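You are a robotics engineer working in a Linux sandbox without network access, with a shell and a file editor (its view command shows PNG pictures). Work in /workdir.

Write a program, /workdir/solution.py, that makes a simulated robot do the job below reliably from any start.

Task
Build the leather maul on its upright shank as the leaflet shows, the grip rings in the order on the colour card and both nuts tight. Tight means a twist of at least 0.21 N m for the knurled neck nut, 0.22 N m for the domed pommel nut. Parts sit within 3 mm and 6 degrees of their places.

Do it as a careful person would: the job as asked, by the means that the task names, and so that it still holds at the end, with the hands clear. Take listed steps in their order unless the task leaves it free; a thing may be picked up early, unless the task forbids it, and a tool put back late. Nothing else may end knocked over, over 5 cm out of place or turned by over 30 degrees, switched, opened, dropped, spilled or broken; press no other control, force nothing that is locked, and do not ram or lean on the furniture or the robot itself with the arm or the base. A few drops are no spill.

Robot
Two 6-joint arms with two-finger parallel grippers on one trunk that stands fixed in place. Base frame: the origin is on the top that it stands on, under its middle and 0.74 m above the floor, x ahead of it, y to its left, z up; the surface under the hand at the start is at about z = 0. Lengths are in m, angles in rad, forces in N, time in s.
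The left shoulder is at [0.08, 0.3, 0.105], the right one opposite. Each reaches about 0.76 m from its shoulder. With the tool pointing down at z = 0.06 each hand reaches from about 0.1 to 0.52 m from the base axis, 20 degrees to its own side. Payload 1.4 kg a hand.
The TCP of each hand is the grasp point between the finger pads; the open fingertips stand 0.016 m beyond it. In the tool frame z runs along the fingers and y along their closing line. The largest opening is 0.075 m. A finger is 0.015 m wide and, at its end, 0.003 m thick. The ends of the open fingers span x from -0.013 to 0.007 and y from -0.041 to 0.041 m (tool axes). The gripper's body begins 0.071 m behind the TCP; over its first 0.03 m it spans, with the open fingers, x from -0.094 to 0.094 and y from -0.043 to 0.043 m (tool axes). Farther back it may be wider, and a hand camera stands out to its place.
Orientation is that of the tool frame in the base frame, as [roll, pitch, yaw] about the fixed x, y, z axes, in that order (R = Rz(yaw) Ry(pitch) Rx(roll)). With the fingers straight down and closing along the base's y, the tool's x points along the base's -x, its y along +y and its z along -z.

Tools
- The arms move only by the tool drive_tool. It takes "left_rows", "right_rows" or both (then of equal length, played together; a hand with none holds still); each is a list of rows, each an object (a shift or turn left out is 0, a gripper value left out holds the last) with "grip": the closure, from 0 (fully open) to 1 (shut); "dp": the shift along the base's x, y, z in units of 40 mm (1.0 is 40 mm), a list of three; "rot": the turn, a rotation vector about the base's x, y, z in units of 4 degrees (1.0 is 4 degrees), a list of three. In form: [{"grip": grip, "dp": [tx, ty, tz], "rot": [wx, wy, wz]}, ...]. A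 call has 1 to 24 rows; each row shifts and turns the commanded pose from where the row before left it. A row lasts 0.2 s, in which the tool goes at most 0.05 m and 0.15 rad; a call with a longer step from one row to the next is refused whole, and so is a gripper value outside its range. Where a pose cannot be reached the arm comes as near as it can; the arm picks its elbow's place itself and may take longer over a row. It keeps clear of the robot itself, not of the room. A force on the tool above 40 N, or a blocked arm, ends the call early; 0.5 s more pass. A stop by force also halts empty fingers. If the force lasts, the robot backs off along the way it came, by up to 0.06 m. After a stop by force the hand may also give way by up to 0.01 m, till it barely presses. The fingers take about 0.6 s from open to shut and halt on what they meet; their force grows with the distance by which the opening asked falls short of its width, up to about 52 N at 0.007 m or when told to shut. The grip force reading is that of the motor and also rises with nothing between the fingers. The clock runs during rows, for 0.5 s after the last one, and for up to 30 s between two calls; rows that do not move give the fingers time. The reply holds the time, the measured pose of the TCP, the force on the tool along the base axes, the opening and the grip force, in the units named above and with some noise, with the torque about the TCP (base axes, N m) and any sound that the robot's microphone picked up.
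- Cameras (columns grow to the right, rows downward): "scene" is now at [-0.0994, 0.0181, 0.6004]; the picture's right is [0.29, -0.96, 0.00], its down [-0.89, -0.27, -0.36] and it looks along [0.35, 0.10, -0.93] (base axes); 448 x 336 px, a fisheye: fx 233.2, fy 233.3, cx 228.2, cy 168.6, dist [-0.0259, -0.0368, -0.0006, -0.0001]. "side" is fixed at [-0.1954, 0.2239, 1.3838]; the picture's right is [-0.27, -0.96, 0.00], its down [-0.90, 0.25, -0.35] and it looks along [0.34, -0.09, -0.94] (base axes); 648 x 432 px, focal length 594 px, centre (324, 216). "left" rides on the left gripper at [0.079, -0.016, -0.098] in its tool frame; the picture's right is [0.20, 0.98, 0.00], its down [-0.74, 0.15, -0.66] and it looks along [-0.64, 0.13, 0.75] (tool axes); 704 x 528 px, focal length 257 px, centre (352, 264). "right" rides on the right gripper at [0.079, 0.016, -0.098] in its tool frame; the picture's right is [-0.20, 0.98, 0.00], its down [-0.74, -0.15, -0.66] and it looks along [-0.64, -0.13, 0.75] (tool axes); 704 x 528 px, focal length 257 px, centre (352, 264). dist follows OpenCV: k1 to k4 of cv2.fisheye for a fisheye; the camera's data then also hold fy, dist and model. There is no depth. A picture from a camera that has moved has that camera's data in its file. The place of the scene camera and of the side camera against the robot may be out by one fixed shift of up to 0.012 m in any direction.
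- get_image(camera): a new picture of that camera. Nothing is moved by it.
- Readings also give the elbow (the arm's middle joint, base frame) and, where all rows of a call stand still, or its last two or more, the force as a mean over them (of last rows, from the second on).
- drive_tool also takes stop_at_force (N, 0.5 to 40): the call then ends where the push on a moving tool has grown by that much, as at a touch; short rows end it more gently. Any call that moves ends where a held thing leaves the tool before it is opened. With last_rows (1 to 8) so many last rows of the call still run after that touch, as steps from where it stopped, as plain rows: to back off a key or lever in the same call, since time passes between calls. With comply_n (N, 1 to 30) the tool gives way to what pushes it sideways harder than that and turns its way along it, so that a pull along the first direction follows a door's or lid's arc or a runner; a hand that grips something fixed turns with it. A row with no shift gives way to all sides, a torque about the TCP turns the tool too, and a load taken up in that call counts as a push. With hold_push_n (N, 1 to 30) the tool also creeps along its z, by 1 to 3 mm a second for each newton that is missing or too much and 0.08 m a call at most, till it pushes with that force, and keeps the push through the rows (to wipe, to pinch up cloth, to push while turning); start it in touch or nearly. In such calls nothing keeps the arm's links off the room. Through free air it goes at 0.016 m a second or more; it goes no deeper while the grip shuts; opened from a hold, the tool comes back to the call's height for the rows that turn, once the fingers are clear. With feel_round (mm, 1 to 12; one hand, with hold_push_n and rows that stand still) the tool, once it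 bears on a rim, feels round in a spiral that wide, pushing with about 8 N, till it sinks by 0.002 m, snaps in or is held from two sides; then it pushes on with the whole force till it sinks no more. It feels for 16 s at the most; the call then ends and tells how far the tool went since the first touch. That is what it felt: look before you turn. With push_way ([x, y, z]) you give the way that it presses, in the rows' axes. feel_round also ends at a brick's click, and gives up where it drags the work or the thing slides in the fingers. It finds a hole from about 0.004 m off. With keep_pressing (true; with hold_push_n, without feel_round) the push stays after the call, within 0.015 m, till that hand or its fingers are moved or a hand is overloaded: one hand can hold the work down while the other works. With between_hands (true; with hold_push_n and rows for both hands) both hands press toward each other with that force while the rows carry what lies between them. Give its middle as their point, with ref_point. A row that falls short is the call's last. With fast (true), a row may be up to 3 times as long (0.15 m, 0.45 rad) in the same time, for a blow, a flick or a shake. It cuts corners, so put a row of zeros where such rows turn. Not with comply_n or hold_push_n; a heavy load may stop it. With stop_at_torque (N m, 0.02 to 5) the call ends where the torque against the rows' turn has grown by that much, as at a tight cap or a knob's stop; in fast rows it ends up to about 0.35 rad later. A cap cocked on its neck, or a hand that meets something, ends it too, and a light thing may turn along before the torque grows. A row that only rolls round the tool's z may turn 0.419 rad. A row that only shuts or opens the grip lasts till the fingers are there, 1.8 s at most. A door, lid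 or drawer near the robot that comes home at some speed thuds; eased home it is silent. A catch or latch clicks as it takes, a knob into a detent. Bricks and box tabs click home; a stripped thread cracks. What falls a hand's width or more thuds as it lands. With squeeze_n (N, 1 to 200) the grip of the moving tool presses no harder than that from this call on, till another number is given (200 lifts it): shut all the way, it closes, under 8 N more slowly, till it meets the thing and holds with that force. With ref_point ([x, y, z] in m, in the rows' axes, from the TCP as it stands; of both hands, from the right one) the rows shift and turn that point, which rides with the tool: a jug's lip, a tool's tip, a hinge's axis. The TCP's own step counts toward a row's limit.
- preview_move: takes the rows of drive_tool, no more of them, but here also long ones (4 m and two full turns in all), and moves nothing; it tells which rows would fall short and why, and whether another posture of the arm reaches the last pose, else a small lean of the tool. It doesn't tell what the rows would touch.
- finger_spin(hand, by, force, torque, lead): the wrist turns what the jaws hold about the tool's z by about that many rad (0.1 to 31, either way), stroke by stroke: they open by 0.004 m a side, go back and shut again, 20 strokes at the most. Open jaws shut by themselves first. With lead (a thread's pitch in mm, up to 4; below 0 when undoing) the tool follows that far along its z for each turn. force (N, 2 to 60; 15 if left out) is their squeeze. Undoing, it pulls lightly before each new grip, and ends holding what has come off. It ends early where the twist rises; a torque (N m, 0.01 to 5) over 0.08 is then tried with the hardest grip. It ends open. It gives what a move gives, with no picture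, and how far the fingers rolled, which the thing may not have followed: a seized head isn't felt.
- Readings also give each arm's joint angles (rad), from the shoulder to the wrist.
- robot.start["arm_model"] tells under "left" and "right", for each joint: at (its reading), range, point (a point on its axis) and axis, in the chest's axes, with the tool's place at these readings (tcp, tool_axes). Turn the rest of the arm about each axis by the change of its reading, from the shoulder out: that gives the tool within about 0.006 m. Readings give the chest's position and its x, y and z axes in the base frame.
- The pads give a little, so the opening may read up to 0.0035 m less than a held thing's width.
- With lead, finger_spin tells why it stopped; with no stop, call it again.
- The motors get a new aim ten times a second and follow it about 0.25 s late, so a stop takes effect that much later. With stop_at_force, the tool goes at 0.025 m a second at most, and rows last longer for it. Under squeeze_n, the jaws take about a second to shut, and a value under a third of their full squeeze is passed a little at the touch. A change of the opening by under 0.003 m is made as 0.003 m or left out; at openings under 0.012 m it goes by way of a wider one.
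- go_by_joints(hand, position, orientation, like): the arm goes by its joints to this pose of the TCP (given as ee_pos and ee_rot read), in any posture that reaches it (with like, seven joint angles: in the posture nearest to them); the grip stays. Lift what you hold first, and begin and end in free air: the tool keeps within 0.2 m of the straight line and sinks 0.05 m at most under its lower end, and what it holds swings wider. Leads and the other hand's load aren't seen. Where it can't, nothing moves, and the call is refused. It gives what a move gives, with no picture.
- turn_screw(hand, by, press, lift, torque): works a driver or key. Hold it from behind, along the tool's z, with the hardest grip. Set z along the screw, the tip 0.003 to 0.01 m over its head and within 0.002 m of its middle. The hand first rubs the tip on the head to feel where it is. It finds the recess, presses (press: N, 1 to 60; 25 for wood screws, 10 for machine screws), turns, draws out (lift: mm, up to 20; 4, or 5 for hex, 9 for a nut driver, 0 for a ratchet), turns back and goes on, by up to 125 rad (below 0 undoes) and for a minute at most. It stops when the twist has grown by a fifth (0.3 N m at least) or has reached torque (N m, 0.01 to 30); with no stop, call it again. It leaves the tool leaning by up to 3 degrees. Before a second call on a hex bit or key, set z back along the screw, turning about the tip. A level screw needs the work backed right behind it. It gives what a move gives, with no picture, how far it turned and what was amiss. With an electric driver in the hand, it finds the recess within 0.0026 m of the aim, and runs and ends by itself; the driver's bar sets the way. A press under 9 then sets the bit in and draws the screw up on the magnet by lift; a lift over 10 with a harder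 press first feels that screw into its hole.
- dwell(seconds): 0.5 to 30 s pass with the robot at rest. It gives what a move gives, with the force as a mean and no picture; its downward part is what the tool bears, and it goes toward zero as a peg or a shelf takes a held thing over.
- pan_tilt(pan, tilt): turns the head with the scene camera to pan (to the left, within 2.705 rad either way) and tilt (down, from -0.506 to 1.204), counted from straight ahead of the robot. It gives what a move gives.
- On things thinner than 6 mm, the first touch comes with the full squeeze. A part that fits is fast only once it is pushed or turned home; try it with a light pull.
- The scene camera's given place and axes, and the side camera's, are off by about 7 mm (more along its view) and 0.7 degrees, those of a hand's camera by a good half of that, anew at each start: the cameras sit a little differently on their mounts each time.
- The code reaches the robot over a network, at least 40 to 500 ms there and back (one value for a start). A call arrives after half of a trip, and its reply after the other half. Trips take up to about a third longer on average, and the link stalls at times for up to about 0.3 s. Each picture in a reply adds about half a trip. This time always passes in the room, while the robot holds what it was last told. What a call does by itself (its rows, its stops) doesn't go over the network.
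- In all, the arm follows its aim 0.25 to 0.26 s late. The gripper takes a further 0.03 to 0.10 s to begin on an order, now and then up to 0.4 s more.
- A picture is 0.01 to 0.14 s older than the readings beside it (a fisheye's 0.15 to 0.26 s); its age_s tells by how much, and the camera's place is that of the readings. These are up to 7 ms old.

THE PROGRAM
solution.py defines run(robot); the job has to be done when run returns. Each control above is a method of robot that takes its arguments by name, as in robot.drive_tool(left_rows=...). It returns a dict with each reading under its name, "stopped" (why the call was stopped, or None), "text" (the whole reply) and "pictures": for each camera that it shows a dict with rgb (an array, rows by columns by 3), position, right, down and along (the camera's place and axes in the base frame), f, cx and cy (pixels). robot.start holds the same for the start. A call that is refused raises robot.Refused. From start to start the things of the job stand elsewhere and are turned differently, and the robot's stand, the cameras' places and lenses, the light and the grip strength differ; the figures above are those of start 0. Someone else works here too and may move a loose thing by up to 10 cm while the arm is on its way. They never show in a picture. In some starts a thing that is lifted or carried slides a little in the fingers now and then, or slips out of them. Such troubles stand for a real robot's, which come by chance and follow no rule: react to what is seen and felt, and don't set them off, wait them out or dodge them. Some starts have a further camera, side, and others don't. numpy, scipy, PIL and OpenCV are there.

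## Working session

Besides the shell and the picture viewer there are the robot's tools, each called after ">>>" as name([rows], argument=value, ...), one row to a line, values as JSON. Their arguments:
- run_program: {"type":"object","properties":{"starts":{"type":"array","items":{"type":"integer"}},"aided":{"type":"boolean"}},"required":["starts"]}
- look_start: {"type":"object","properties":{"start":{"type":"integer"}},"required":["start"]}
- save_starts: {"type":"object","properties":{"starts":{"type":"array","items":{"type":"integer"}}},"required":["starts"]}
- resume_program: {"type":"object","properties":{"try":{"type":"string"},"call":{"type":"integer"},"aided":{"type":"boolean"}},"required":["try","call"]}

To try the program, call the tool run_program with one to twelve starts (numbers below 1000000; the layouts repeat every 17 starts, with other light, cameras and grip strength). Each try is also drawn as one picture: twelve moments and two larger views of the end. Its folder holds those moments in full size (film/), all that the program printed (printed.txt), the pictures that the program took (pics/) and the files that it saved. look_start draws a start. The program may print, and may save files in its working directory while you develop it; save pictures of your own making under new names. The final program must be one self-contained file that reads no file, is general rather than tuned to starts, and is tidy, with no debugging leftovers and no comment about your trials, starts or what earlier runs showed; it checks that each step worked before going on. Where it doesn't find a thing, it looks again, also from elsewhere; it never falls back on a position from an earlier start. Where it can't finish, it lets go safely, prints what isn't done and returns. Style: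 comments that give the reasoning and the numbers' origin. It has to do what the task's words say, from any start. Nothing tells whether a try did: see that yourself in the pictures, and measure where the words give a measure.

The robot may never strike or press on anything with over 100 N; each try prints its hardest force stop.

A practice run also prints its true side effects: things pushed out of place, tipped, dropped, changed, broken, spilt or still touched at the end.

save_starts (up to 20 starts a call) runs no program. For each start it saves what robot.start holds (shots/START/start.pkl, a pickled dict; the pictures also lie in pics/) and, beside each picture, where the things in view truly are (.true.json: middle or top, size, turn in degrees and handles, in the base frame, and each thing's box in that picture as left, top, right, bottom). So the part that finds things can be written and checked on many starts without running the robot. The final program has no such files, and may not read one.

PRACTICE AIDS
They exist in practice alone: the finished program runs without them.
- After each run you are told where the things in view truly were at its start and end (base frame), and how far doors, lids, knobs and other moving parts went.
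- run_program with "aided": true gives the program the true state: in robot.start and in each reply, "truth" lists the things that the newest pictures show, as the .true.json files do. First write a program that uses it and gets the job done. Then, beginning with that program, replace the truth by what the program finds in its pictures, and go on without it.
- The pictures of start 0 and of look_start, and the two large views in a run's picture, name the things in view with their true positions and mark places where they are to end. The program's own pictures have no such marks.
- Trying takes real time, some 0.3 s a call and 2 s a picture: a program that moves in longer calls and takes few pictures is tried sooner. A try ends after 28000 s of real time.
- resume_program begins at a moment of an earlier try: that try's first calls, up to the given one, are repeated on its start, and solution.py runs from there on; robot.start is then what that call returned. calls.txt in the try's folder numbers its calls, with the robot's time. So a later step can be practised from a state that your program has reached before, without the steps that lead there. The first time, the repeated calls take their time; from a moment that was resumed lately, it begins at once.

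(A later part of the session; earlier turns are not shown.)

```bash
cd /workdir/src; cat p5_move.py p6_look.py
```

```text
from p4_map import *  # build


# ---------------------------------------------------------------------------- moving

FELL_SHORT = "out of reach"


class Mover:
    """Drives the arms along free paths."""

    MARGIN = 0.02      # the soft joints leave the tool up to about a centimetre off its path

    def __init__(self, robot, room):
        self.robot, self.room = robot, room

    def drive(self, arm, rows, **options):
        """Play the rows; returns why they were cut short, or None."""
        for first in range(0, len(rows), 24):
            try:
                reply = self.robot.drive_tool(**{arm.hand + "_rows": rows[first:first + 24]}, **options)
            except self.robot.Refused as refusal:
                raise Trouble(f"a move of the {arm.hand} arm was refused ({refusal})") from None
            for each in self.room.arms:
                each.read(reply)
            # A row that the robot will not finish ends the call too, but is told only in words.
            stopped = reply["stopped"] or next((line for line in reply["text"].splitlines() if FELL_SHORT in line), None)
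            if stopped:
                return stopped
        return None

    def follow(self, arm, postures):
        """Go through the postures, one row each, and come to rest. The rows count from where
        the arm is read, so whatever the command was ahead of it (friction, load) is kept."""
        p, R = arm.fk(np.vstack([arm.q, postures]))
        turns = rotvec(R[1:] @ np.swapaxes(R[:-1], 1, 2))
        rows = [{"dp": (shift / 0.04).tolist(), "rot": (angle / (4 * DEG)).tolist()}
                for shift, angle in zip(np.diff(p, axis=0), turns)]
        return self.drive(arm, rows + [{}])

    def grip(self, arm, gap, squeeze=None):
        options = {"squeeze_n": squeeze} if squeeze else {}
        self.drive(arm, [{"grip": float(np.clip(1 - gap / FULL_GAP, 0, 1))}], **options)

    def slide(self, arm, p, R, step=0.015):
        """Straight to the true pose p, R, by `step` a row."""
        p0, R0 = arm.tool()
        angle = rotvec(R @ R0.T)
        count = int(max(norm(p - p0) / step, norm(angle) / 0.1)) + 1
        part = np.arange(1, count + 1)[:, None] / count
        postures, room = arm.solve(p0 + part * (p - p0), rot(part * angle) @ R0)
        if room[-1] < -0.02:
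            raise Trouble(f"the {arm.hand} arm cannot reach there")
        stopped = self.follow(arm, postures)
        if stopped:
            raise Trouble(f"the {arm.hand} arm was stopped ({stopped})")

    def settle(self, arm, p, R, within, tries=5):
        """Repeat the last bit of a move until friction has let the tool arrive."""
        for _ in range(tries):
            if norm(arm.tool()[0] - p) < within:
                return True
            self.slide(arm, p, R)
        return norm(arm.tool()[0] - p) < within

    def route(self, arm, goal):
        """Postures through which straight joint moves lead to the goal, or None."""
        ends = np.array([arm.q, goal])
        at_ends = self.room.clearance(arm, ends) - 0.002

        def free(a, b):
            q = a + np.linspace(0, 1, 34)[1:-1, None, None] * (b - a)
            # Close to an end that is itself tight, the path only has to gain space gradually.
            needed = (at_ends + 0.04 * norm(q[..., None, :] - ends)).min(-1)
            return (self.room.clearance(arm, q) > np.minimum(needed, self.MARGIN)).all(0)

        if free(ends[:1], ends[1:])[0]:
            return [goal]
        detour = norm(arm.poses - ends[0]) + norm(arm.poses - goal)
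        vias = arm.poses[np.argsort(detour)[:1500:3]]
        vias = vias[self.room.clearance(arm, vias) > 1.5 * self.MARGIN][:200]
        from_start, to_goal = [], []
        for first in range(0, len(vias), 20):
            some = vias[first:first + 20]
            a, b = free(ends[0], some), free(some, goal)
            if (a & b).any():
                return [some[np.argmax(a & b)], goal]
            from_start += list(some[a])
            to_goal += list(some[b])
        for via in from_start[:15] if to_goal else []:
            joined = free(via, np.array(to_goal[:20]))
            if joined.any():
                return [via, to_goal[np.argmax(joined)], goal]
        return None

    def travel(self, arm, goal):
        """Go to the posture by a free route; False if there is none."""
        route = self.route(arm, goal)
        for q in route or []:
            p, R = arm.fk(np.linspace(arm.q, q, 30))
            length = norm(np.diff(p, axis=0)).max() * 29
            angle = norm(rotvec(R[1:] @ np.swapaxes(R[:-1], 1, 2))).max() * 29
            # Easing in and out peaks at pi/2 of the mean step; a row allows 0.05 m and 0.15 rad.
            count = int(np.pi / 2 * max(length / 0.04, angle / 0.14)) + 1
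            eased = (1 - np.cos(np.pi * np.arange(1, count + 1) / count)) / 2
            stopped = self.follow(arm, arm.q + eased[:, None] * (q - arm.q))
            if stopped and FELL_SHORT in stopped:
                return False
            if stopped:
                raise Trouble(f"the {arm.hand} arm was stopped on its way ({stopped})")
        return route is not None

    def go(self, arm, goal, within=0.0):
        """Travel to the posture, with the other arm moved aside if it is in the way."""
        other = self.room.other(arm)
        self.make_way(other, goal[None])
        if norm(arm.q - goal) < within or self.travel(arm, goal):
            return
        self.make_way(other, np.linspace(arm.q, goal, 8))
        if not (self.travel(arm, goal) or self.park(other) and self.travel(arm, goal)):
            raise Trouble(f"the {arm.hand} arm finds no free way")

    def rests(self, arm):
        """Postures with the hand drawn back over its own foot; the first points a little outward."""
        bearing = np.sign(arm.foot[1]) * np.array([25, 45, 65, 85, 5, -15]) * DEG
        p = arm.foot + np.c_[0.15 * np.cos(bearing), 0.15 * np.sin(bearing), np.full(6, 0.27)]
        return arm.solve(p, aim(bearing, np.full(6, 45 * DEG)))[0]

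    def make_way(self, arm, postures):
        """Get this arm clear of the postures that the other one is about to take."""
        centres = self.room.other(arm).balls(postures)[0].reshape(-1, 3)
        radii = np.tile(self.room.other(arm).balls()[1], len(postures))
        choices = np.vstack([arm.q, self.rests(arm)])
        apart = np.array([(cdist(centres, c) - r - radii[:, None]).min() for c, r in map(arm.balls, choices)])
        for k in np.argsort(-np.minimum(apart, ARMS_APART + 0.035), kind="stable"):
            if k == 0 or self.travel(arm, choices[k]):
                return

    def park(self, arm):
        return any(norm(arm.q - q) < 0.1 or self.travel(arm, q) for q in self.rests(arm))

    def go_to_best(self, arm, postures, merit, share=lambda q: 1):
        """Travel to the free posture with the most merit. `share` tells how much of a posture's
        merit holds; it is slow, so only the most promising ones are asked."""
        order = np.argsort(-merit)[:min(400, np.count_nonzero(merit > 0))]
        if len(order):
            order = order[self.room.clearance(arm, postures[order]) > 0.03]
        ranked = []
        for k in order[:80]:
            if len(ranked) > 3 and merit[k] < ranked[0][0]:
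                break
            ranked = sorted(ranked + [(merit[k] * share(postures[k]), k)], reverse=True)
            ranked = [item for item in ranked if item[0] > 0]
        return any(self.travel(arm, postures[k]) for _, k in ranked[:5])
from p5_move import *  # build


# ---------------------------------------------------------------------------- finding things

# Places on the table that one of the arms can reach, 4 cm apart.
CELLS = at_height(grid(np.arange(0, 0.62, 0.04), np.arange(-0.64, 0.65, 0.04)), 0.005)
SEATED = 0.004        # a part on its seat shows within 2 mm of it, and the next one 8 mm or more off


class Finder(Mover):
    """Moves the cameras about and keeps the map up to date."""

    def picture(self, arm):
        return self.robot.get_image(camera=arm.hand)["pictures"][arm.hand]

    def view(self, arm):
        return View(self.picture(arm), arm, self.room.table_colour)

    def overview(self, pan=0.0, tilt=1.0):
        self.robot.pan_tilt(pan=pan, tilt=tilt)
        # The fisheye's picture is up to 0.26 s old, so the head has to rest first.
        self.robot.dwell(seconds=0.5)
        return View(self.robot.get_image(camera="scene")["pictures"]["scene"], None, self.room.table_colour)

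    def raise_hands(self):
        """Nothing is known of the table yet, so the hands go straight up and then back."""
        for arm in self.room.arms:
            self.grip(arm, FULL_GAP)
            self.slide(arm, at_height(arm.tool()[0], 0.27), aim(0.0, 38 * DEG), step=0.03)
            self.slide(arm, *arm.tool(self.rests(arm)[0]), step=0.03)

    def find_fixtures(self):
        """The shank's plate, the card and the leaflet, roughly, from the head's camera."""
        far = np.arange(0.25, 0.76, 0.012), np.arange(-0.7, 0.71, 0.012), np.arange(-60, 61, 4) * DEG
        near = np.arange(0.12, 0.55, 0.008), np.arange(-0.5, 0.51, 0.008), np.arange(-90, 90, 15) * DEG
        wanted = [(Box, PLATE, plate_template(PLATE, 0.008), grid(*near)),
                  (Sign, CARD_SIZE, sign_template(CARD_SIZE, 0.012), grid(*far)),
                  (Sign, LEAFLET_SIZE, sign_template(LEAFLET_SIZE, 0.012), grid(*far))]
        best, views = [(0, None)] * 3, []
        for pan, tilt in ((0, 1.0), (0.5, 0.9), (-0.5, 0.9), (0, 0.7)):
            views.append(self.overview(pan, tilt))
            self.room.table_colour = views[0].table_colour
            for k, (kind, size, template, poses) in enumerate(wanted):
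                pose, score = best_pose(views[-1:], template, poses)
                if score > best[k][0]:
                    best[k] = score, kind(pose[:2], pose[2], size)
            note('fixtures', [(round(s, 2), b.xy, round(b.yaw / DEG)) for s, b in best])  # dev
            if min(score for score, _ in best) > 0.6:
                break
        for name, (score, _) in zip(("shank", "colour card", "leaflet"), best):
            if score < 0.45:
                raise Trouble(f"the {name} was not found")
        self.room.plate, self.room.card, self.room.leaflet = (box for _, box in best)
        self.room.add_overview(views[0])

    def scan(self, arm, points, weights, used):
        """Look from where the most of these weighted points show well, and unlike the `used`
        postures. Returns the picture and how well each point showed, or None."""
        def quality(q):
            framed, rays = arm.frames(q, points)
            steep = -unit(rays)[..., 2]
            # Within 0.3 m a ring is over 27 px wide; at 0.5 m, or under 25 degrees, its bore is lost.
            return framed * np.clip((0.5 - norm(rays)) / 0.2, 0, 1) * np.clip((steep - 0.42) / 0.2, 0, 1)

        def share(q):
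            worth = quality(q) * weights
            counted = worth > 0.02 * worth.max()
            return worth[counted] @ self.room.in_sight(arm, q, points[counted]) / worth.sum()

        postures = arm.poses[:2000]
        merit = quality(postures) @ weights
        for q in used:
            merit[norm(postures - q) < 0.5] = 0
        if not self.go_to_best(arm, postures, merit, share):
            return None
        used.append(arm.q)
        picture = self.picture(arm)
        seen = self.room.add_look(View(picture, arm, self.room.table_colour))
        note('scan', arm.hand, len(seen), 'of', len(self.room.things))  # dev
        return picture, quality(arm.q) * self.room.in_sight(arm, arm.q, points)

    def survey(self):
        """Calibrate each arm on seven pictures of the parts, then refine the fixtures' places."""
        room, views = self.room, []
        boxes = room.plate, room.card, room.leaflet
        edges = [sign.face(np.array([-0.4, 0, 0.4]) * sign.size[1], 0.005) for sign in boxes[1:]]
        marks = np.vstack([[at_height(t.xy, 0.005) for t in (*room.things, room.plate)], *edges])
        points = np.vstack([marks, CELLS])
        for arm in room.arms:
            weights = np.r_[np.ones(len(marks)), 0.04 * np.exp(-(norm(CELLS[:, :2] - room.plate.xy) / 0.35) ** 2)]
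            used, pictures = [], []
            while len(used) < 7 or room.looks[arm] < 5 and len(used) < 12:
                picture, shown = self.scan(arm, points, weights, used) or (None, None)
                if picture is None:
                    break
                pictures.append(picture)
                weights *= 1 - 0.5 * shown
            if room.looks[arm] < 3:
                raise Trouble(f"the {arm.hand} hand sees too few parts to be calibrated")
            # In the median of the pictures only the fingers stay sharp.
            room.add_fingers(View(dict(pictures[0], rgb=np.median([p["rgb"] for p in pictures], 0)), arm, room.table_colour))
            views += [(picture, arm) for picture in pictures]
            self.park(arm)
        views = [View(picture, arm, room.table_colour) for picture, arm in views]
        for box, template in zip(boxes, (plate_template, sign_template, sign_template)):
            pose = np.r_[box.xy, box.yaw]
            for slack, span in ((0.006, 0.036), (0.003, 0.006), (0.0015, 0.002)):
                around = grid(*[np.linspace(-span, span, 13)] * 2, np.linspace(-1, 1, 7) * min(span / box.size[1] * 2, 0.2))
                pose, score = best_pose(views, template(box.size, slack), pose + around)
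            note('refined', score, (pose[:2] - box.xy) * 1e3, (pose[2] - box.yaw) / DEG, pose[:2] * 1e3)  # dev
            box.xy, box.yaw = pose[:2], pose[2]
        room.doubt = 0.0
        note('fingers', [len(f) for f in room.fingers.values()])  # dev

    def look_at(self, arm, points, merit, used=(), depth=0.035, allowed=lambda q: True):
        """Take the arm to where all the points are in view, which lie at most `depth` inside
        what is looked at, and away from the `used` postures. `merit` rates lines of sight."""
        framed, rays = arm.frames(arm.poses, points)
        merit = framed.all(1) * merit(rays.mean(1)) * (1 - 0.05 * norm(arm.poses - arm.q))
        for q in used:
            merit[norm(arm.poses - q) < 0.6] = 0
        return self.go_to_best(arm, arm.poses, merit, lambda q: self.room.in_sight(arm, q, points, depth).all() and allowed(q))

    def inspect(self, arm, thing):
        """Whether the part shows at its place from a good viewpoint."""
        middle = at_height(thing.xy, thing.shape.middle)
        points = middle + 0.8 * thing.shape.bulk * np.vstack([UP, turn(2, np.arange(4) * np.pi / 2)[:, 0]])

        def merit(ray):
            return np.exp(-((norm(ray) - 0.2) / 0.1) ** 2) * np.clip(-unit(ray)[:, 2] - 0.5, 0, 0.3)

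        return self.look_at(arm, points, merit, depth=2 * thing.shape.bulk) and thing in self.room.add_look(self.view(arm))

    def read_card(self):
        room = self.room
        corners = room.card.face(np.array([-0.04, 0.06, -0.04, 0.06]), np.array([0.02, 0.02, 0.13, 0.13]))
        facing = unit(np.cross(corners[2] - corners[0], corners[1] - corners[0]))
        for arm in sorted(room.arms, key=lambda arm: norm(arm.foot[:2] - room.card.xy)):
            used = []
            while len(used) < 3 and self.look_at(arm, corners, lambda ray: unit(ray) @ facing * 0.2 / np.maximum(norm(ray), 0.2), used):
                used.append(arm.q)
                if room.read_card(self.view(arm)):
                    return
            self.park(arm)
        raise Trouble("the colour card could not be read")

    def find(self, index, near=None):
        """The parts that may take this place in the order. Each part is told from the others with
        more certainty when all are known, so the table is searched while any is missing: first
        `near` where one was lost, then wherever the head's camera shows something new."""
        room = self.room
        unseen = np.ones(len(CELLS))
        used = {arm: [] for arm in room.arms}
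        for look in range(24):
            if all(room.assign(index)):
                break
            note('assign', room.costs.round(0))  # dev
            if look % 8 == (0 if near is None else 2):
                for arm in room.arms:
                    self.park(arm)
                for pan in (0, 0.6, -0.6)[:1 + 2 * (look > 2)]:
                    room.add_overview(self.overview(pan, 1.1))
            hints = [t for t in room.things if not t.sightings]
            weights = np.exp(-(norm(CELLS[:, :2] - room.plate.xy) / 0.4) ** 2)
            if near is not None:
                weights += 10 * np.exp(-(norm(CELLS[:, :2] - near) / 0.12) ** 2)
            points = np.vstack([CELLS, *(at_height(t.xy, 0.005) for t in hints)])
            weights = np.r_[weights * unseen, np.full(len(hints), 30)]
            focus = weights @ points / weights.sum()
            # The nearer arm takes two looks out of three.
            arm = sorted(room.arms, key=lambda arm: norm(arm.foot - focus))[look % 3 == 2]
            self.park(room.other(arm))
            _, shown = self.scan(arm, points, weights, used[arm]) or (None, np.zeros(len(points)))
            unseen *= 1 - 0.85 * shown[:len(CELLS)]
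            ruled_out = [t for t, well in zip(hints, shown[len(CELLS):]) if well > 0.5 and not t.sightings]
            room.things = [t for t in room.things if t not in ruled_out]
        note('assigned', room.costs.round(0))  # dev
        return room.choices(index)

    def rise(self, index, arm):
        """How far over its seat a part shows on the shank; None if the stack ends below it. It is
        enough if `arm`, which has just left the part, sees it seated; else more views are added."""
        room, shape = self.room, ORDER[index]
        centre = at_height(room.plate.xy, SEATS[index] + shape.middle)
        rises = np.arange(-0.016, np.clip(TIP - SEATS[index], 0.03, 0.08), 0.0005)
        points = centre + np.array([[0, 0, -0.01], [0, 0, 0.03]])

        def merit(ray):
            slope = np.arcsin(-unit(ray)[:, 2])
            return np.exp(-((norm(ray) - 0.17) / 0.1) ** 2 - ((slope - 0.3) / 0.4) ** 2)

        scores, used, rise = [], {each: [] for each in room.arms}, -1
        for k, viewer in enumerate([arm] + 2 * sorted(room.arms, key=lambda each: norm(each.foot - centre))):
            if viewer and (k == 0 or self.look_at(viewer, points, merit, used[viewer], 0.05)):
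                used[viewer].append(viewer.q)
                view = self.view(viewer)
                scores.append(view.stack_ends(shape, centre, rises))
                score = np.mean(scores, 0)
                # The plain head shows with a score of 0.4 or more, the other parts with 0.5 to 0.9.
                rise = rises[score.argmax()] if score.max() > 0.33 else -1
                note('   rise', rise * 1e3, score.max(), 'this view', rises[scores[-1].argmax()] * 1e3, scores[-1].max())  # dev
                dump_seat(view, room, index, rise)  # dev
                if abs(rise) < SEATED:
                    break
        return rise if rise > -SEATED else None
```

```bash
cd /workdir; ls runs | tail -5; grep -nE "close in|stroke|TRUE nut|rise|rod " runs/023_start21/notes.txt | sed -n 1,60p | cut -c1-220
```

```text
021_start21
022_start3
023_start0
023_start19
023_start21
30:[160s #77]       rod clarity 0.442
31:[160s #77]    rod left 2.2 range 0.135
32:[160s #78]       rod clarity 0.584
34:[160s #78]    rod right -6.2 range 0.28
40:[182s #92]    rise -1.0 0.446 this view -1.0 0.446
46:[204s #108]       rod clarity 0.167
47:[204s #108]    rod left 1.2 range 0.132
48:[204s #109]       rod clarity 0.636
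50:[204s #109]    rod right -2.8 range 0.279
56:[217s #119]    rise 2.5 0.675 this view 2.5 0.675
62:[255s #139]       rod clarity 0.295
63:[255s #139]    rod left -1.0 range 0.129
64:[255s #140]       rod clarity 0.677
66:[255s #140]    rod right -1.6 range 0.281
73:[272s #152] close in right 55.0 [117.68   7.68]
74:[286s #158] stroke 110 44.5 44.5 None [0.8 0.2 1.6] [-1.34  0.62  1.52] 54.4
75:[286s #158]    TRUE nut [(0.105, 126.0, 0), (0.11, -90.0, 0)]
76:[294s #164] stroke 26 45.0 45.0 None [-0.2  0.1 -0.1] [-1.04 -0.47 -1.4 ] 54.6
77:[294s #164]    TRUE nut [(0.106, 126.0, 0), (0.11, -90.0, 0)]
78:[299s #169] stroke 26 44.7 44.7 None [ 0.  -0.1  0. ] [-1.   -0.39 -0.26] 53.9
79:[299s #169]    TRUE nut [(0.105, 126.0, 0), (0.11, -90.0, 0)]
80:[304s #173] stroke 26 32.0 31.7 0.04 [0.  0.9 1.3] [-0.54  4.01  3.64] 53.9
81:[304s #173]    TRUE nut [(0.106, 103.0, 2), (0.11, -90.0, 2)]
82:[316s #180] stroke 110 32.0 31.7 0.1 [-2.3 -3.2  2.2] [0.96 0.75 2.92] 54.3
83:[316s #180]    TRUE nut [(0.105, -4.0, 1), (0.11, -91.0, 1)]
84:[325s #186] stroke 110 44.2 44.2 None [-1.4  0.   0. ] [-0.34 -2.34 -3.87] 54.4
85:[325s #186]    TRUE nut [(0.105, -3.0, 0), (0.11, -90.0, 0)]
86:[333s #192] stroke 26 44.5 44.5 None [-0.5  0.7  0.8] [-0.96 -1.12 -3.53] 54.2
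87:[333s #192]    TRUE nut [(0.105, -3.0, 0), (0.11, -90.0, 0)]
88:[341s #199] stroke 26 32.0 32.0 0.08 [-0.2 -0.2 -0.4] [-1.68  1.    2.12] 53.6
89:[341s #199]    TRUE nut [(0.105, -28.0, 0), (0.11, -91.0, 0)]
90:[355s #204] stroke 110 36.1 31.7 0.02 [-1.8 -0.9  2.1] [3.23 8.93 4.3 ] 53.5
91:[355s #204]    TRUE nut [(0.106, -135.0, 5), (0.111, -90.0, 5)]
92:[363s #208] stroke 110 44.2 44.2 None [-0.2 -0.5  0. ] [-0.17 -1.34 -0.8 ] 54.1
93:[363s #208]    TRUE nut [(0.104, -134.0, 0), (0.11, -89.0, 0)]
94:[372s #215] stroke 26 32.0 31.7 0.04 [-1.1 -0.4  1. ] [0.95 1.94 4.65] 53.1
95:[372s #215]    TRUE nut [(0.104, -159.0, 0), (0.11, -90.0, 0)]
96:[380s #219] stroke 110 32.2 32.0 0.07 [-1.4 -4.5  0.7] [0.02 1.37 2.06] 53.9
97:[380s #219]    TRUE nut [(0.104, 91.0, 0), (0.11, -91.0, 0)]
98:[392s #225] stroke 110 32.0 31.7 0.14 [-0.7  5.5  2.8] [1.94 8.33 3.39] 54.2
99:[392s #225]    TRUE nut [(0.104, -18.0, 4), (0.111, -90.0, 4)]
100:[404s #231] stroke 110 32.0 32.0 0.0 [-0.1  2.9  1. ] [3.72 8.22 3.35] 53.9
101:[404s #231]    TRUE nut [(0.104, -116.0, 4), (0.111, -90.0, 4)]
102:[416s #236] stroke 110 36.4 36.4 0.15 [-1.7  5.   3.4] [ 0.47 11.01  3.7 ] 54.3
103:[416s #236]    TRUE nut [(0.103, 137.0, 5), (0.111, -90.0, 5)]
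104:[428s #242] stroke 110 32.0 31.7 0.03 [-1.8 -6.2  0.5] [-0.12  1.73  0.95] 53.8
105:[428s #242]    TRUE nut [(0.102, 27.0, 0), (0.11, -91.0, 0)]
106:[438s #247] stroke 110 32.0 31.7 -0.01 [-0.3  4.4  2.8] [8.99 4.53 2.96] 54.1
107:[438s #247]    TRUE nut [(0.102, -64.0, 2), (0.11, -91.0, 2)]
108:[451s #254] stroke 110 32.0 32.0 0.0 [-0.9 -2.6  0.2] [1.11 2.41 1.69] 53.7
109:[451s #254]    TRUE nut [(0.101, -174.0, 0), (0.11, -91.0, 0)]
110:[464s #259] stroke 110 32.2 32.0 0.04 [-1.  -2.1  0.1] [8.32 7.78 3.12] 53.8
111:[464s #259]    TRUE nut [(0.101, 100.0, 3), (0.111, -90.0, 3)]
112:[480s #264] stroke 110 35.9 32.0 0.05 [-0.7 -2.4  0.6] [4.57 9.61 3.85] 53.9
113:[480s #264]    TRUE nut [(0.101, 4.0, 5), (0.111, -90.0, 5)]
114:[489s #270] stroke 110 44.2 44.2 None [0.6 0.5 0.2] [-1.07 -1.02 -2.73] 53.9
115:[489s #270]    TRUE nut [(0.1, 4.0, 0), (0.11, -90.0, 0)]
116:[496s #275] stroke 26 31.7 31.7 -0.02 [0.6 2.1 0.6] [-1.89  0.75 -0.06] 53.7
117:[496s #275]    TRUE nut [(0.1, -22.0, 0), (0.11, -90.0, 0)]
118:[507s #281] stroke 110 32.0 32.0 0.0 [-0.7 -4.6 -0.5] [1.06 2.09 0.28] 54.5
```

```bash
cd /workdir; sed -n '67,72p;119,200p' runs/023_start21/notes.txt | cut -c1-200; cat src/dev_note.py
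```

```text
[255s #140] align [-0.55  0.96  0.  ]
[260s #145] aimed [-0.62  0.11  4.75]
[260s #146]    TRUE along,side,up [-0.98 -0.22  5.  ] tilt 2 model up 4.744
[264s #147] sunk 11.319 [  0.14   0.11 -11.32] [-0.1 -0.3 -0.2]
[269s #150] let down 89.914 89.379 [-0.9  0.4 -0.7]
[272s #152] checkpoint tighten
[507s #281]    TRUE nut [(0.099, -132.0, 0), (0.11, -91.0, 0)]
[518s #286] stroke 110 32.0 31.7 0.04 [-1.4 -5.8  0.6] [0.32 2.1  0.4 ] 53.6
[518s #286]    TRUE nut [(0.099, 118.0, 0), (0.11, -91.0, 0)]
[528s #290] stroke 110 32.5 32.2 0.07 [-0.2  2.3  1.2] [-1.49  2.12  0.99] 52.7
[528s #290]    TRUE nut [(0.098, 9.0, 0), (0.11, -91.0, 0)]
[541s #297] stroke 110 32.0 32.0 0.0 [-0.9 -3.6 -0.1] [-0.3   3.15  0.29] 54.0
[541s #297]    TRUE nut [(0.098, -99.0, 1), (0.11, -91.0, 0)]
[552s #302] stroke 110 32.0 32.0 0.04 [-0.7 -2.5  0.4] [-0.49  2.67  1.13] 53.7
[552s #302]    TRUE nut [(0.097, 152.0, 1), (0.11, -91.0, 1)]
[563s #307] stroke 110 31.7 31.7 0.0 [-0.9 -1.7  0.4] [-0.28  2.03  1.3 ] 53.6
[563s #307]    TRUE nut [(0.097, 43.0, 1), (0.11, -91.0, 1)]
[573s #312] stroke 110 31.7 31.7 0.01 [-0.7 -2.  -0.1] [-1.17  2.2   0.79] 54.3
[573s #312]    TRUE nut [(0.096, -66.0, 0), (0.11, -91.0, 0)]
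[584s #317] stroke 110 32.0 32.0 -0.01 [-1.3 -2.7 -1. ] [-0.57  2.43  1.01] 54.3
[584s #317]    TRUE nut [(0.095, -176.0, 1), (0.11, -91.0, 1)]
[594s #321] stroke 110 32.0 32.0 0.3 [-0.3 -2.  -0.2] [-1.6   3.05  1.07] 53.9
[594s #321]    TRUE nut [(0.095, 105.0, 0), (0.11, -92.0, 0)]
[603s #328] stroke 26 31.7 31.7 0.35 [ 0.8 -0.5 -0.3] [-1.64  2.77  1.06] 53.8
[603s #328]    TRUE nut [(0.095, 105.0, 0), (0.11, -92.0, 0)]
[610s #333] stroke 26 31.7 31.7 0.32 [ 1.3  1.7 -0.3] [-1.    4.44  0.7 ] 54.1
[610s #333]    TRUE nut [(0.095, 105.0, 0), (0.11, -92.0, 0)]
[613s #337]    rise 4.0 0.751 this view 4.0 0.751
[616s #339]    rise 3.5 0.695 this view 2.5 0.696
[616s #339] checkpoint 3
[616s #339] assigned [2. 0. 3. 3. 4. 5. 1. 0. 4. 1. 0.]
[616s #339] plan 3 ring [0.37 0.06] 0.723 left
[640s #350] take ring left -38 40 off [-0.1  -0.12  2.06] map [-0.23  0.21]
[643s #352] gap 30.7
[659s #360]       rod clarity 0.302
[659s #360]    rod left -0.4 range 0.133
[659s #361]       rod clarity 0.651
[659s #361]    part [-5.  2.] 3.0 0.864
[659s #361]    rod right -0.4 range 0.281
[659s #361] align [ 4.28 -0.24  0.  ]
[661s #364]       rod clarity 0.264
[661s #364]    rod left -0.0 range 0.133
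[661s #365]       rod clarity 0.631
[661s #365]    part [-5.  2.] 3.0 0.845
[661s #365]    rod right -0.4 range 0.283
[661s #365] align [-0.38 -0.91  0.  ]
[665s #368] aimed [-0.06 -0.44  5.79]
[665s #369]    TRUE along,side,up [-0.77 -1.22  6.  ] tilt 1 model up 5.789
[668s #370] sunk 13.095 [ -0.32   0.2  -13.09] [-0.2 -0.4  0.5]
[674s #373] let down 89.405 89.379 [ 0.1 -1.   0. ]
[677s #376]    rise 1.0 0.91 this view 1.0 0.91
[677s #376] checkpoint 4
[677s #376] assigned [0. 2. 3. 4. 5. 1. 0. 4. 1. 0.]
[677s #376] plan 4 ring [ 0.31 -0.  ] 0.723 left
[697s #387] take ring left -51 40 off [-0.18 -0.59  1.86] map [-0.   -0.29]
[700s #389] gap 30.7
[719s #399]       rod clarity 0.291
[719s #399]    rod left -0.2 range 0.133
[719s #400]       rod clarity 0.649
[719s #400]    part [-5.  2.] 0.0 0.686
[719s #400]    rod right -0.6 range 0.282
[719s #400] align [5.65 0.05 0.  ]
[722s #403]       rod clarity 0.251
[722s #403]    rod left 0.6 range 0.133
[722s #404]       rod clarity 0.639
[722s #404]    part [-4.75  2.5 ] 3.0 0.67
[722s #404]    rod right -0.4 range 0.283
[722s #404] align [-0.43 -1.07  0.  ]
[728s #409] aimed [-0.3  -0.38  6.23]
[728s #410]    TRUE along,side,up [-0.56 -2.19  6.  ] tilt 1 model up 6.23
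[731s #411] sunk 11.345 [ -0.14   0.53 -11.35] [ 0.7 -0.1  0.3]
[737s #414] let down 89.085 89.379 [-0.1 -0.4 -0.2]
[740s #417]    rise 1.0 0.7 this view 1.0 0.7
[740s #417] checkpoint 5
[740s #417] assigned [2. 3. 4. 5. 1. 0. 4. 1. 0.]
[740s #417] plan 5 ring [ 0.44 -0.02] 0.71 left
[762s #429] take ring left -48 40 off [ 0.86 -0.75  1.92] map [-1.79 -1.6 ]
[766s #431] gap 30.4
[782s #439]       rod clarity 0.27
[782s #439]    rod left -0.4 range 0.134
[782s #440]       rod clarity 0.655
[782s #440]    part [-5.25  2.  ] 3.0 0.903
[782s #440]    rod right -0.0 range 0.28
[782s #440] align [ 5.05 -0.16  0.  ]
[784s #442]       rod clarity 0.259
[784s #442]    rod left -0.8 range 0.134
[784s #443]       rod clarity 0.644
[784s #443]    part [-5.25  1.5 ] 3.0 0.882
import numpy as np
np.set_printoptions(precision=2,suppress=True,linewidth=190)
CLOCK=[0,0]; NOTES=[]; QUIET=[False]
def note(*a):
    a=[(round(float(x),3) if isinstance(x,(float,np.floating)) else x) for x in a]
    s=f'[{CLOCK[0]:.0f}s #{CLOCK[1]}] '+' '.join(str(x).replace('\n','') for x in a); NOTES.append(s)
    if not QUIET[0]: print(s)
import pickle,cv2
TRUTH=[None]; DUMPS=[]; LAST={}
def _pack(view):
    return dict(p=view.p,R=view.R,f=view.f,centre=view.centre,hand=view.arm.hand,q=view.q,pic=LAST.get('n'),truth=TRUTH[0],clock=tuple(CLOCK))
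def dump(view,arm,room,rod,part,rise):
    p,R=arm.tool(view.q if view.arm is arm else None)
    DUMPS.append(dict(_pack(view),kind='align',worker=arm.hand,tool=(p,R),gap=arm.gap,shape=arm.load.shape.name,load=(arm.load.centre.copy(),arm.load.axes.copy()),xy=room.plate.xy.copy(),built=room.built,rod=rod,part=part,rise=rise))
def dump_seat(view,room,index,shift):
    DUMPS.append(dict(_pack(view),kind='seat',xy=room.plate.xy.copy(),index=index,shift=shift))
def true_state(b,arm):
    if not LAST.get('aided'): return
    T=b.robot.get_image(camera=arm.hand).get('truth') or []
    sh=[t for t in T if 'shank' in t['name']]; hi=[t for t in T if t['centre'][2]>.21]
    if sh and hi:
        p,R=arm.tool(); h=np.cross(R[:,1],[0,0,1]); d=np.array(hi[0]['centre'])-[*sh[0]['centre'][:2],.211+arm.load.shape.middle]
        note('   TRUE along,side,up',np.array([d@h,d@R[:,1],d[2]])*1e3,'tilt',hi[0]['tilt'],'model up',((p+R@arm.load.centre)[2]-.211-arm.load.shape.middle)*1e3)
def true_nut(b,arm,shape):
    T=[t for t in b.robot.log[-1][2].get('truth') or [] if shape.name.split()[0] in t['name'] or 'shank' in t['name']]
    if T: note('   TRUE nut',[(t['centre'][2],t['yaw'],t['tilt']) for t in T])
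class Log:
    def __init__(s,robot):
        s.r=robot; s.start=robot.start; s.Refused=robot.Refused; s.log=[('start',{},s.strip(robot.start))]; LAST['aided']='truth' in robot.start; LAST['n']=0
    def strip(s,r):
        r=dict(r); r['pictures']={c:{k:v for k,v in p.items() if k!='rgb'} for c,p in r.get('pictures',{}).items()}; return r
    def __getattr__(s,n):
        f=getattr(s.r,n)
        def g(**kw):
            r=f(**kw); s.log.append((n,kw,s.strip(r))); CLOCK[0]=r.get('clock',CLOCK[0]); CLOCK[1]+=1
            if r.get('pictures'): LAST['n']+=1; TRUTH[0]=r.get('truth')
            ex=[l for l in r.get('text','').split('\n') if l and not l.startswith(('clock','left_','right_','chest','head pan')) and 'joints allow' not in l]
            if ex and n!='get_image': note('   !',n,' '.join(ex)[:300])
            return r
        return g
import copyreg,os
G={}
class P(pickle.Pickler):
    def persistent_id(s,o):
        if isinstance(o,Log): return 'robot'
        if type(o).__name__=='Shape':
            return [k for k,v in G.items() if v is o][0]
        if isinstance(o,type) and G.get(o.__name__) is o and o.__name__!='Rotation': return o.__name__
    def reducer_override(s,o):
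        if not isinstance(o,type) and G.get(type(o).__name__) is type(o): return (blank,(type(o),),o.__dict__)
        return NotImplemented
def blank(c): return object.__new__(c)
class U(pickle.Unpickler):
    def persistent_load(s,k): return G[k]
def checkpoint(b,tag=''):
    poses=[a.poses for a in b.room.arms]
    for a in b.room.arms: a.poses=None
    with open(f'ck_{CLOCK[1]}.pkl','wb') as f: P(f).dump(b)
    for a,p in zip(b.room.arms,poses): a.poses=p
    note('checkpoint',tag)
def restore(path,g,robot=None):
    G.update(g); G['robot']=robot
    b=U(open(path,'rb')).load()
    for a in b.room.arms: a.poses=a._free_poses()
    CLOCK[1]=int(path.split('_')[-1][:-4])
    return b
def logged(fn,g):
    def run(robot):
        import traceback,time
        L=Log(robot); QUIET[0]=True; G.update(g); t0=time.time()
        try:
            if 'arm_model' in robot.start and not robot.start.get('clock'): fn(L)
            else:
                g['note']=note; exec(open('/workdir/src/resume.py').read(),dict(g,robot=L,restore=lambda p:restore('/workdir/runs/'+p,g,L),LAST=LAST))
        except Exception: note(traceback.format_exc().replace('\n',' | ')); print(traceback.format_exc()[-900:])
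        finally:
            pickle.dump(L.log,open('log.pkl','wb')); pickle.dump(DUMPS,open('dumps.pkl','wb')); open('notes.txt','w').write('\n'.join(NOTES)+'\n'); print('end',CLOCK,LAST['n'],round(time.time()-t0))
    return run
```

```bash
cd /workdir; grep -E "close in|stroke|TRUE nut" runs/023_start0/notes.txt | cut -c1-150 | paste - - | awk '{print}' | cut -c1-230 | head -50
```

```text
[394s #186] close in left 55.0 [   6.43 -103.57]	[415s #194] stroke 110 31.9 31.5 0.04 [-0.2 -1.8 -0.4] [ 1.81 -0.7  -0.49] 51.9
[415s #194]    TRUE nut [(0.105, -131.0, 0), (0.11, -90.0, 0)]	[426s #198] stroke 110 31.9 31.9 0.04 [-0.3 -1.  -0.6] [ 0.47 -0.72 -0.1 ] 51.5
[426s #198]    TRUE nut [(0.105, 120.0, 1), (0.11, -90.0, 1)]	[440s #204] stroke 110 31.9 31.9 0.07 [-2.2 -1.5  0.7] [ 2.71 -0.62  0.13] 52.4
[440s #204]    TRUE nut [(0.104, 10.0, 0), (0.11, -90.0, 0)]	[453s #209] stroke 110 31.9 31.9 0.04 [-0.1 -0.4  0. ] [ 1.4  -0.03  0.98] 51.9
[453s #209]    TRUE nut [(0.104, -100.0, 1), (0.11, -91.0, 1)]	[466s #214] stroke 110 31.5 31.5 0.04 [ 0.3 -0.5  0.4] [1.53 0.17 0.08] 52.1
[466s #214]    TRUE nut [(0.103, 150.0, 1), (0.11, -91.0, 1)]	[479s #220] stroke 110 31.9 31.9 0.06 [ 0.3 -1.2  1.9] [ 0.91 -0.36  0.53] 52.3
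[479s #220]    TRUE nut [(0.103, 41.0, 1), (0.11, -91.0, 1)]	[492s #225] stroke 110 31.9 31.9 0.07 [-2.9 -0.2 -0.4] [ 2.43 -0.96  0.06] 51.9
[492s #225]    TRUE nut [(0.102, -68.0, 0), (0.11, -91.0, 0)]	[504s #230] stroke 110 31.5 31.5 0.07 [-0.1 -1.   0.9] [ 1.42 -0.63  0.1 ] 51.6
[504s #230]    TRUE nut [(0.102, -178.0, 1), (0.11, -91.0, 1)]	[518s #235] stroke 110 31.9 31.9 0.06 [-2.1 -0.3  1.4] [ 1.41 -1.04  0.51] 51.6
[518s #235]    TRUE nut [(0.101, 73.0, 1), (0.11, -91.0, 1)]	[530s #240] stroke 110 31.9 31.9 0.02 [-0.9 -1.2  0. ] [ 2.02 -0.44 -0.45] 51.9
[530s #240]    TRUE nut [(0.1, -37.0, 1), (0.11, -91.0, 1)]	[543s #245] stroke 110 31.9 31.9 0.08 [0.3 0.4 0.5] [ 1.12 -1.46  0.65] 52.1
[543s #245]    TRUE nut [(0.1, -146.0, 1), (0.11, -91.0, 1)]	[555s #250] stroke 110 31.5 31.5 0.03 [-0.8 -1.   1. ] [ 1.62 -0.28 -0.2 ] 52.1
[555s #250]    TRUE nut [(0.099, 104.0, 1), (0.11, -91.0, 1)]	[568s #255] stroke 110 31.9 31.9 -0.03 [-0.7  1.2  0.8] [ 0.5  -1.    0.33] 52.0
[568s #255]    TRUE nut [(0.099, -5.0, 1), (0.11, -91.0, 1)]	[579s #259] stroke 110 31.5 31.5 0.11 [-0.6 -0.2  0.6] [ 1.63 -0.18  0.25] 51.7
[579s #259]    TRUE nut [(0.098, -113.0, 1), (0.11, -91.0, 1)]	[591s #263] stroke 110 31.5 31.5 0.01 [ 0.4 -0.8 -0.1] [ 1.22 -0.16  0.18] 51.6
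[591s #263]    TRUE nut [(0.098, 138.0, 1), (0.11, -91.0, 1)]	[604s #268] stroke 110 31.9 31.9 0.05 [-0.6 -1.5 -1.1] [ 1.63 -0.21  0.03] 52.1
[604s #268]    TRUE nut [(0.097, 28.0, 1), (0.11, -91.0, 1)]	[615s #272] stroke 110 31.5 31.5 0.0 [ 1.  -0.5  2.1] [ 1.25 -0.81  0.63] 52.3
[615s #272]    TRUE nut [(0.097, -82.0, 1), (0.11, -91.0, 1)]	[628s #277] stroke 110 31.9 31.9 0.04 [-1.4  0.1 -0.4] [ 1.91 -1.02  0.61] 51.7
[628s #277]    TRUE nut [(0.096, 169.0, 1), (0.11, -91.0, 1)]	[642s #283] stroke 110 31.5 31.5 0.03 [ 0.3  0.4 -0.5] [ 0.5  -1.62  0.01] 51.7
[642s #283]    TRUE nut [(0.096, 59.0, 1), (0.11, -91.0, 1)]	[654s #288] stroke 110 31.5 31.5 0.32 [-3.1 -0.4 -0.7] [2.93 2.23 0.07] 52.4
[654s #288]    TRUE nut [(0.095, -40.0, 0), (0.11, -92.0, 0)]	[666s #295] stroke 26 31.9 31.5 0.72 [-4.2 -1.9 -0.1] [1.51 1.18 1.14] 50.8
[666s #295]    TRUE nut [(0.095, -41.0, 0), (0.11, -92.0, 0)]	[674s #299] stroke 26 31.9 31.5 0.45 [-1.8 -1.7 -0.4] [1.49 0.94 0.73] 50.3
[674s #299]    TRUE nut [(0.095, -41.0, 0), (0.11, -92.0, 0)]	[1455s #715] close in left 55.0 [   6.25 -103.75]
[1474s #723] stroke 110 35.3 35.3 0.08 [-2.   1.3 -0.4] [0.91 0.46 0.18] 52.2	[1474s #723]    TRUE nut [(0.218, 76.0, 1), (0.11, -91.0, 1)]
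[1485s #727] stroke 110 35.0 35.0 0.0 [-0.1  1.2  0.1] [0.23 0.63 0.72] 52.1	[1485s #727]    TRUE nut [(0.217, -34.0, 1), (0.11, -91.0, 1)]
[1497s #731] stroke 110 35.3 35.3 0.06 [-0.2  1.1  0.9] [ 0.68 -1.02  0.1 ] 51.7	[1497s #731]    TRUE nut [(0.217, -143.0, 1), (0.11, -91.0, 1)]
[1512s #738] stroke 110 35.0 35.0 0.03 [-0.4 -0.4 -0.3] [0.93 1.13 0.33] 51.8	[1512s #738]    TRUE nut [(0.217, 108.0, 1), (0.11, -91.0, 1)]
[1524s #742] stroke 110 35.0 35.0 0.03 [0.4 0.3 0.8] [-0.71 -0.14  0.44] 52.4	[1524s #742]    TRUE nut [(0.216, -1.0, 1), (0.11, -91.0, 1)]
[1536s #747] stroke 110 35.0 35.0 0.05 [-0.5  1.5  0.1] [1.45 1.03 0.98] 51.7	[1536s #747]    TRUE nut [(0.216, -111.0, 1), (0.11, -91.0, 1)]
[1550s #753] stroke 110 35.0 35.0 0.05 [1.3 0.1 2.2] [-0.69  0.01  1.13] 51.6	[1550s #753]    TRUE nut [(0.215, 140.0, 1), (0.11, -91.0, 1)]
[1563s #758] stroke 110 35.3 35.3 0.02 [-0.7 -0.3  0.1] [ 1.93 -0.79  0.03] 51.5	[1563s #758]    TRUE nut [(0.215, 30.0, 1), (0.11, -91.0, 1)]
[1576s #763] stroke 110 35.0 35.0 0.02 [-0.3  0.   0. ] [ 1.33 -0.79  1.33] 51.4	[1576s #763]    TRUE nut [(0.215, -79.0, 1), (0.11, -91.0, 1)]
[1589s #769] stroke 110 35.3 35.3 0.0 [ 0.2  0.6 -0.8] [1.66 0.38 0.86] 52.3	[1589s #769]    TRUE nut [(0.214, 172.0, 1), (0.11, -91.0, 1)]
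[1601s #773] stroke 110 35.0 35.0 0.02 [-0.2  0.4 -0.5] [ 2.15 -0.08 -0.72] 51.7	[1601s #773]    TRUE nut [(0.214, 62.0, 1), (0.11, -91.0, 1)]
[1614s #778] stroke 110 35.0 35.0 0.05 [ 0.  -0.1 -0.1] [1.06 0.59 0.14] 52.2	[1614s #778]    TRUE nut [(0.214, -47.0, 1), (0.11, -91.0, 1)]
[1627s #783] stroke 110 35.0 35.0 0.04 [-0.5  0.4 -0.4] [-0.18 -0.12  0.13] 52.4	[1627s #783]    TRUE nut [(0.213, -156.0, 1), (0.11, -91.0, 1)]
[1639s #788] stroke 110 35.0 35.0 0.06 [-1.7  0.4  0.2] [-0.07 -0.05  0.29] 52.0	[1639s #788]    TRUE nut [(0.213, 95.0, 1), (0.11, -91.0, 1)]
[1651s #792] stroke 110 35.3 35.3 0.03 [-1.2  0.6  0.6] [-0.45  0.52  0.3 ] 52.5	[1651s #792]    TRUE nut [(0.212, -14.0, 1), (0.11, -91.0, 1)]
[1662s #796] stroke 110 35.0 35.0 0.08 [-2.7  0.3  0.7] [ 1.68  1.38 -0.58] 52.4	[1662s #796]    TRUE nut [(0.212, -123.0, 1), (0.11, -91.0, 1)]
[1675s #801] stroke 110 35.3 35.3 0.04 [-0.3  1.2  0.6] [0.76 0.32 0.6 ] 52.3	[1675s #801]    TRUE nut [(0.212, 127.0, 1), (0.11, -91.0, 1)]
[1688s #806] stroke 110 35.0 35.0 0.06 [ 1.2 -0.1  1.2] [-0.27 -0.43  0.78] 51.4	[1688s #806]    TRUE nut [(0.211, 18.0, 1), (0.11, -91.0, 1)]
[1701s #811] stroke 110 35.0 34.6 0.02 [1.1 0.6 2.3] [ 0.15 -0.47  1.28] 51.7	[1701s #811]    TRUE nut [(0.211, -92.0, 1), (0.11, -91.0, 1)]
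[1714s #816] stroke 110 35.0 35.0 0.35 [-0.9 -0.3  0.9] [2.07 0.78 0.34] 51.7	[1714s #816]    TRUE nut [(0.211, -167.0, 0), (0.11, -92.0, 0)]
[1723s #821] stroke 26 35.0 35.0 0.37 [-1.2 -2.4 -0.3] [3.76 0.06 0.86] 50.8	[1723s #821]    TRUE nut [(0.211, -168.0, 0), (0.11, -92.0, 0)]
[1732s #826] stroke 26 35.3 35.0 0.41 [-1.3 -0.8 -0.4] [ 3.26  1.09 -0.01] 51.8	[1732s #826]    TRUE nut [(0.211, -168.0, 0), (0.11, -92.0, 0)]
```

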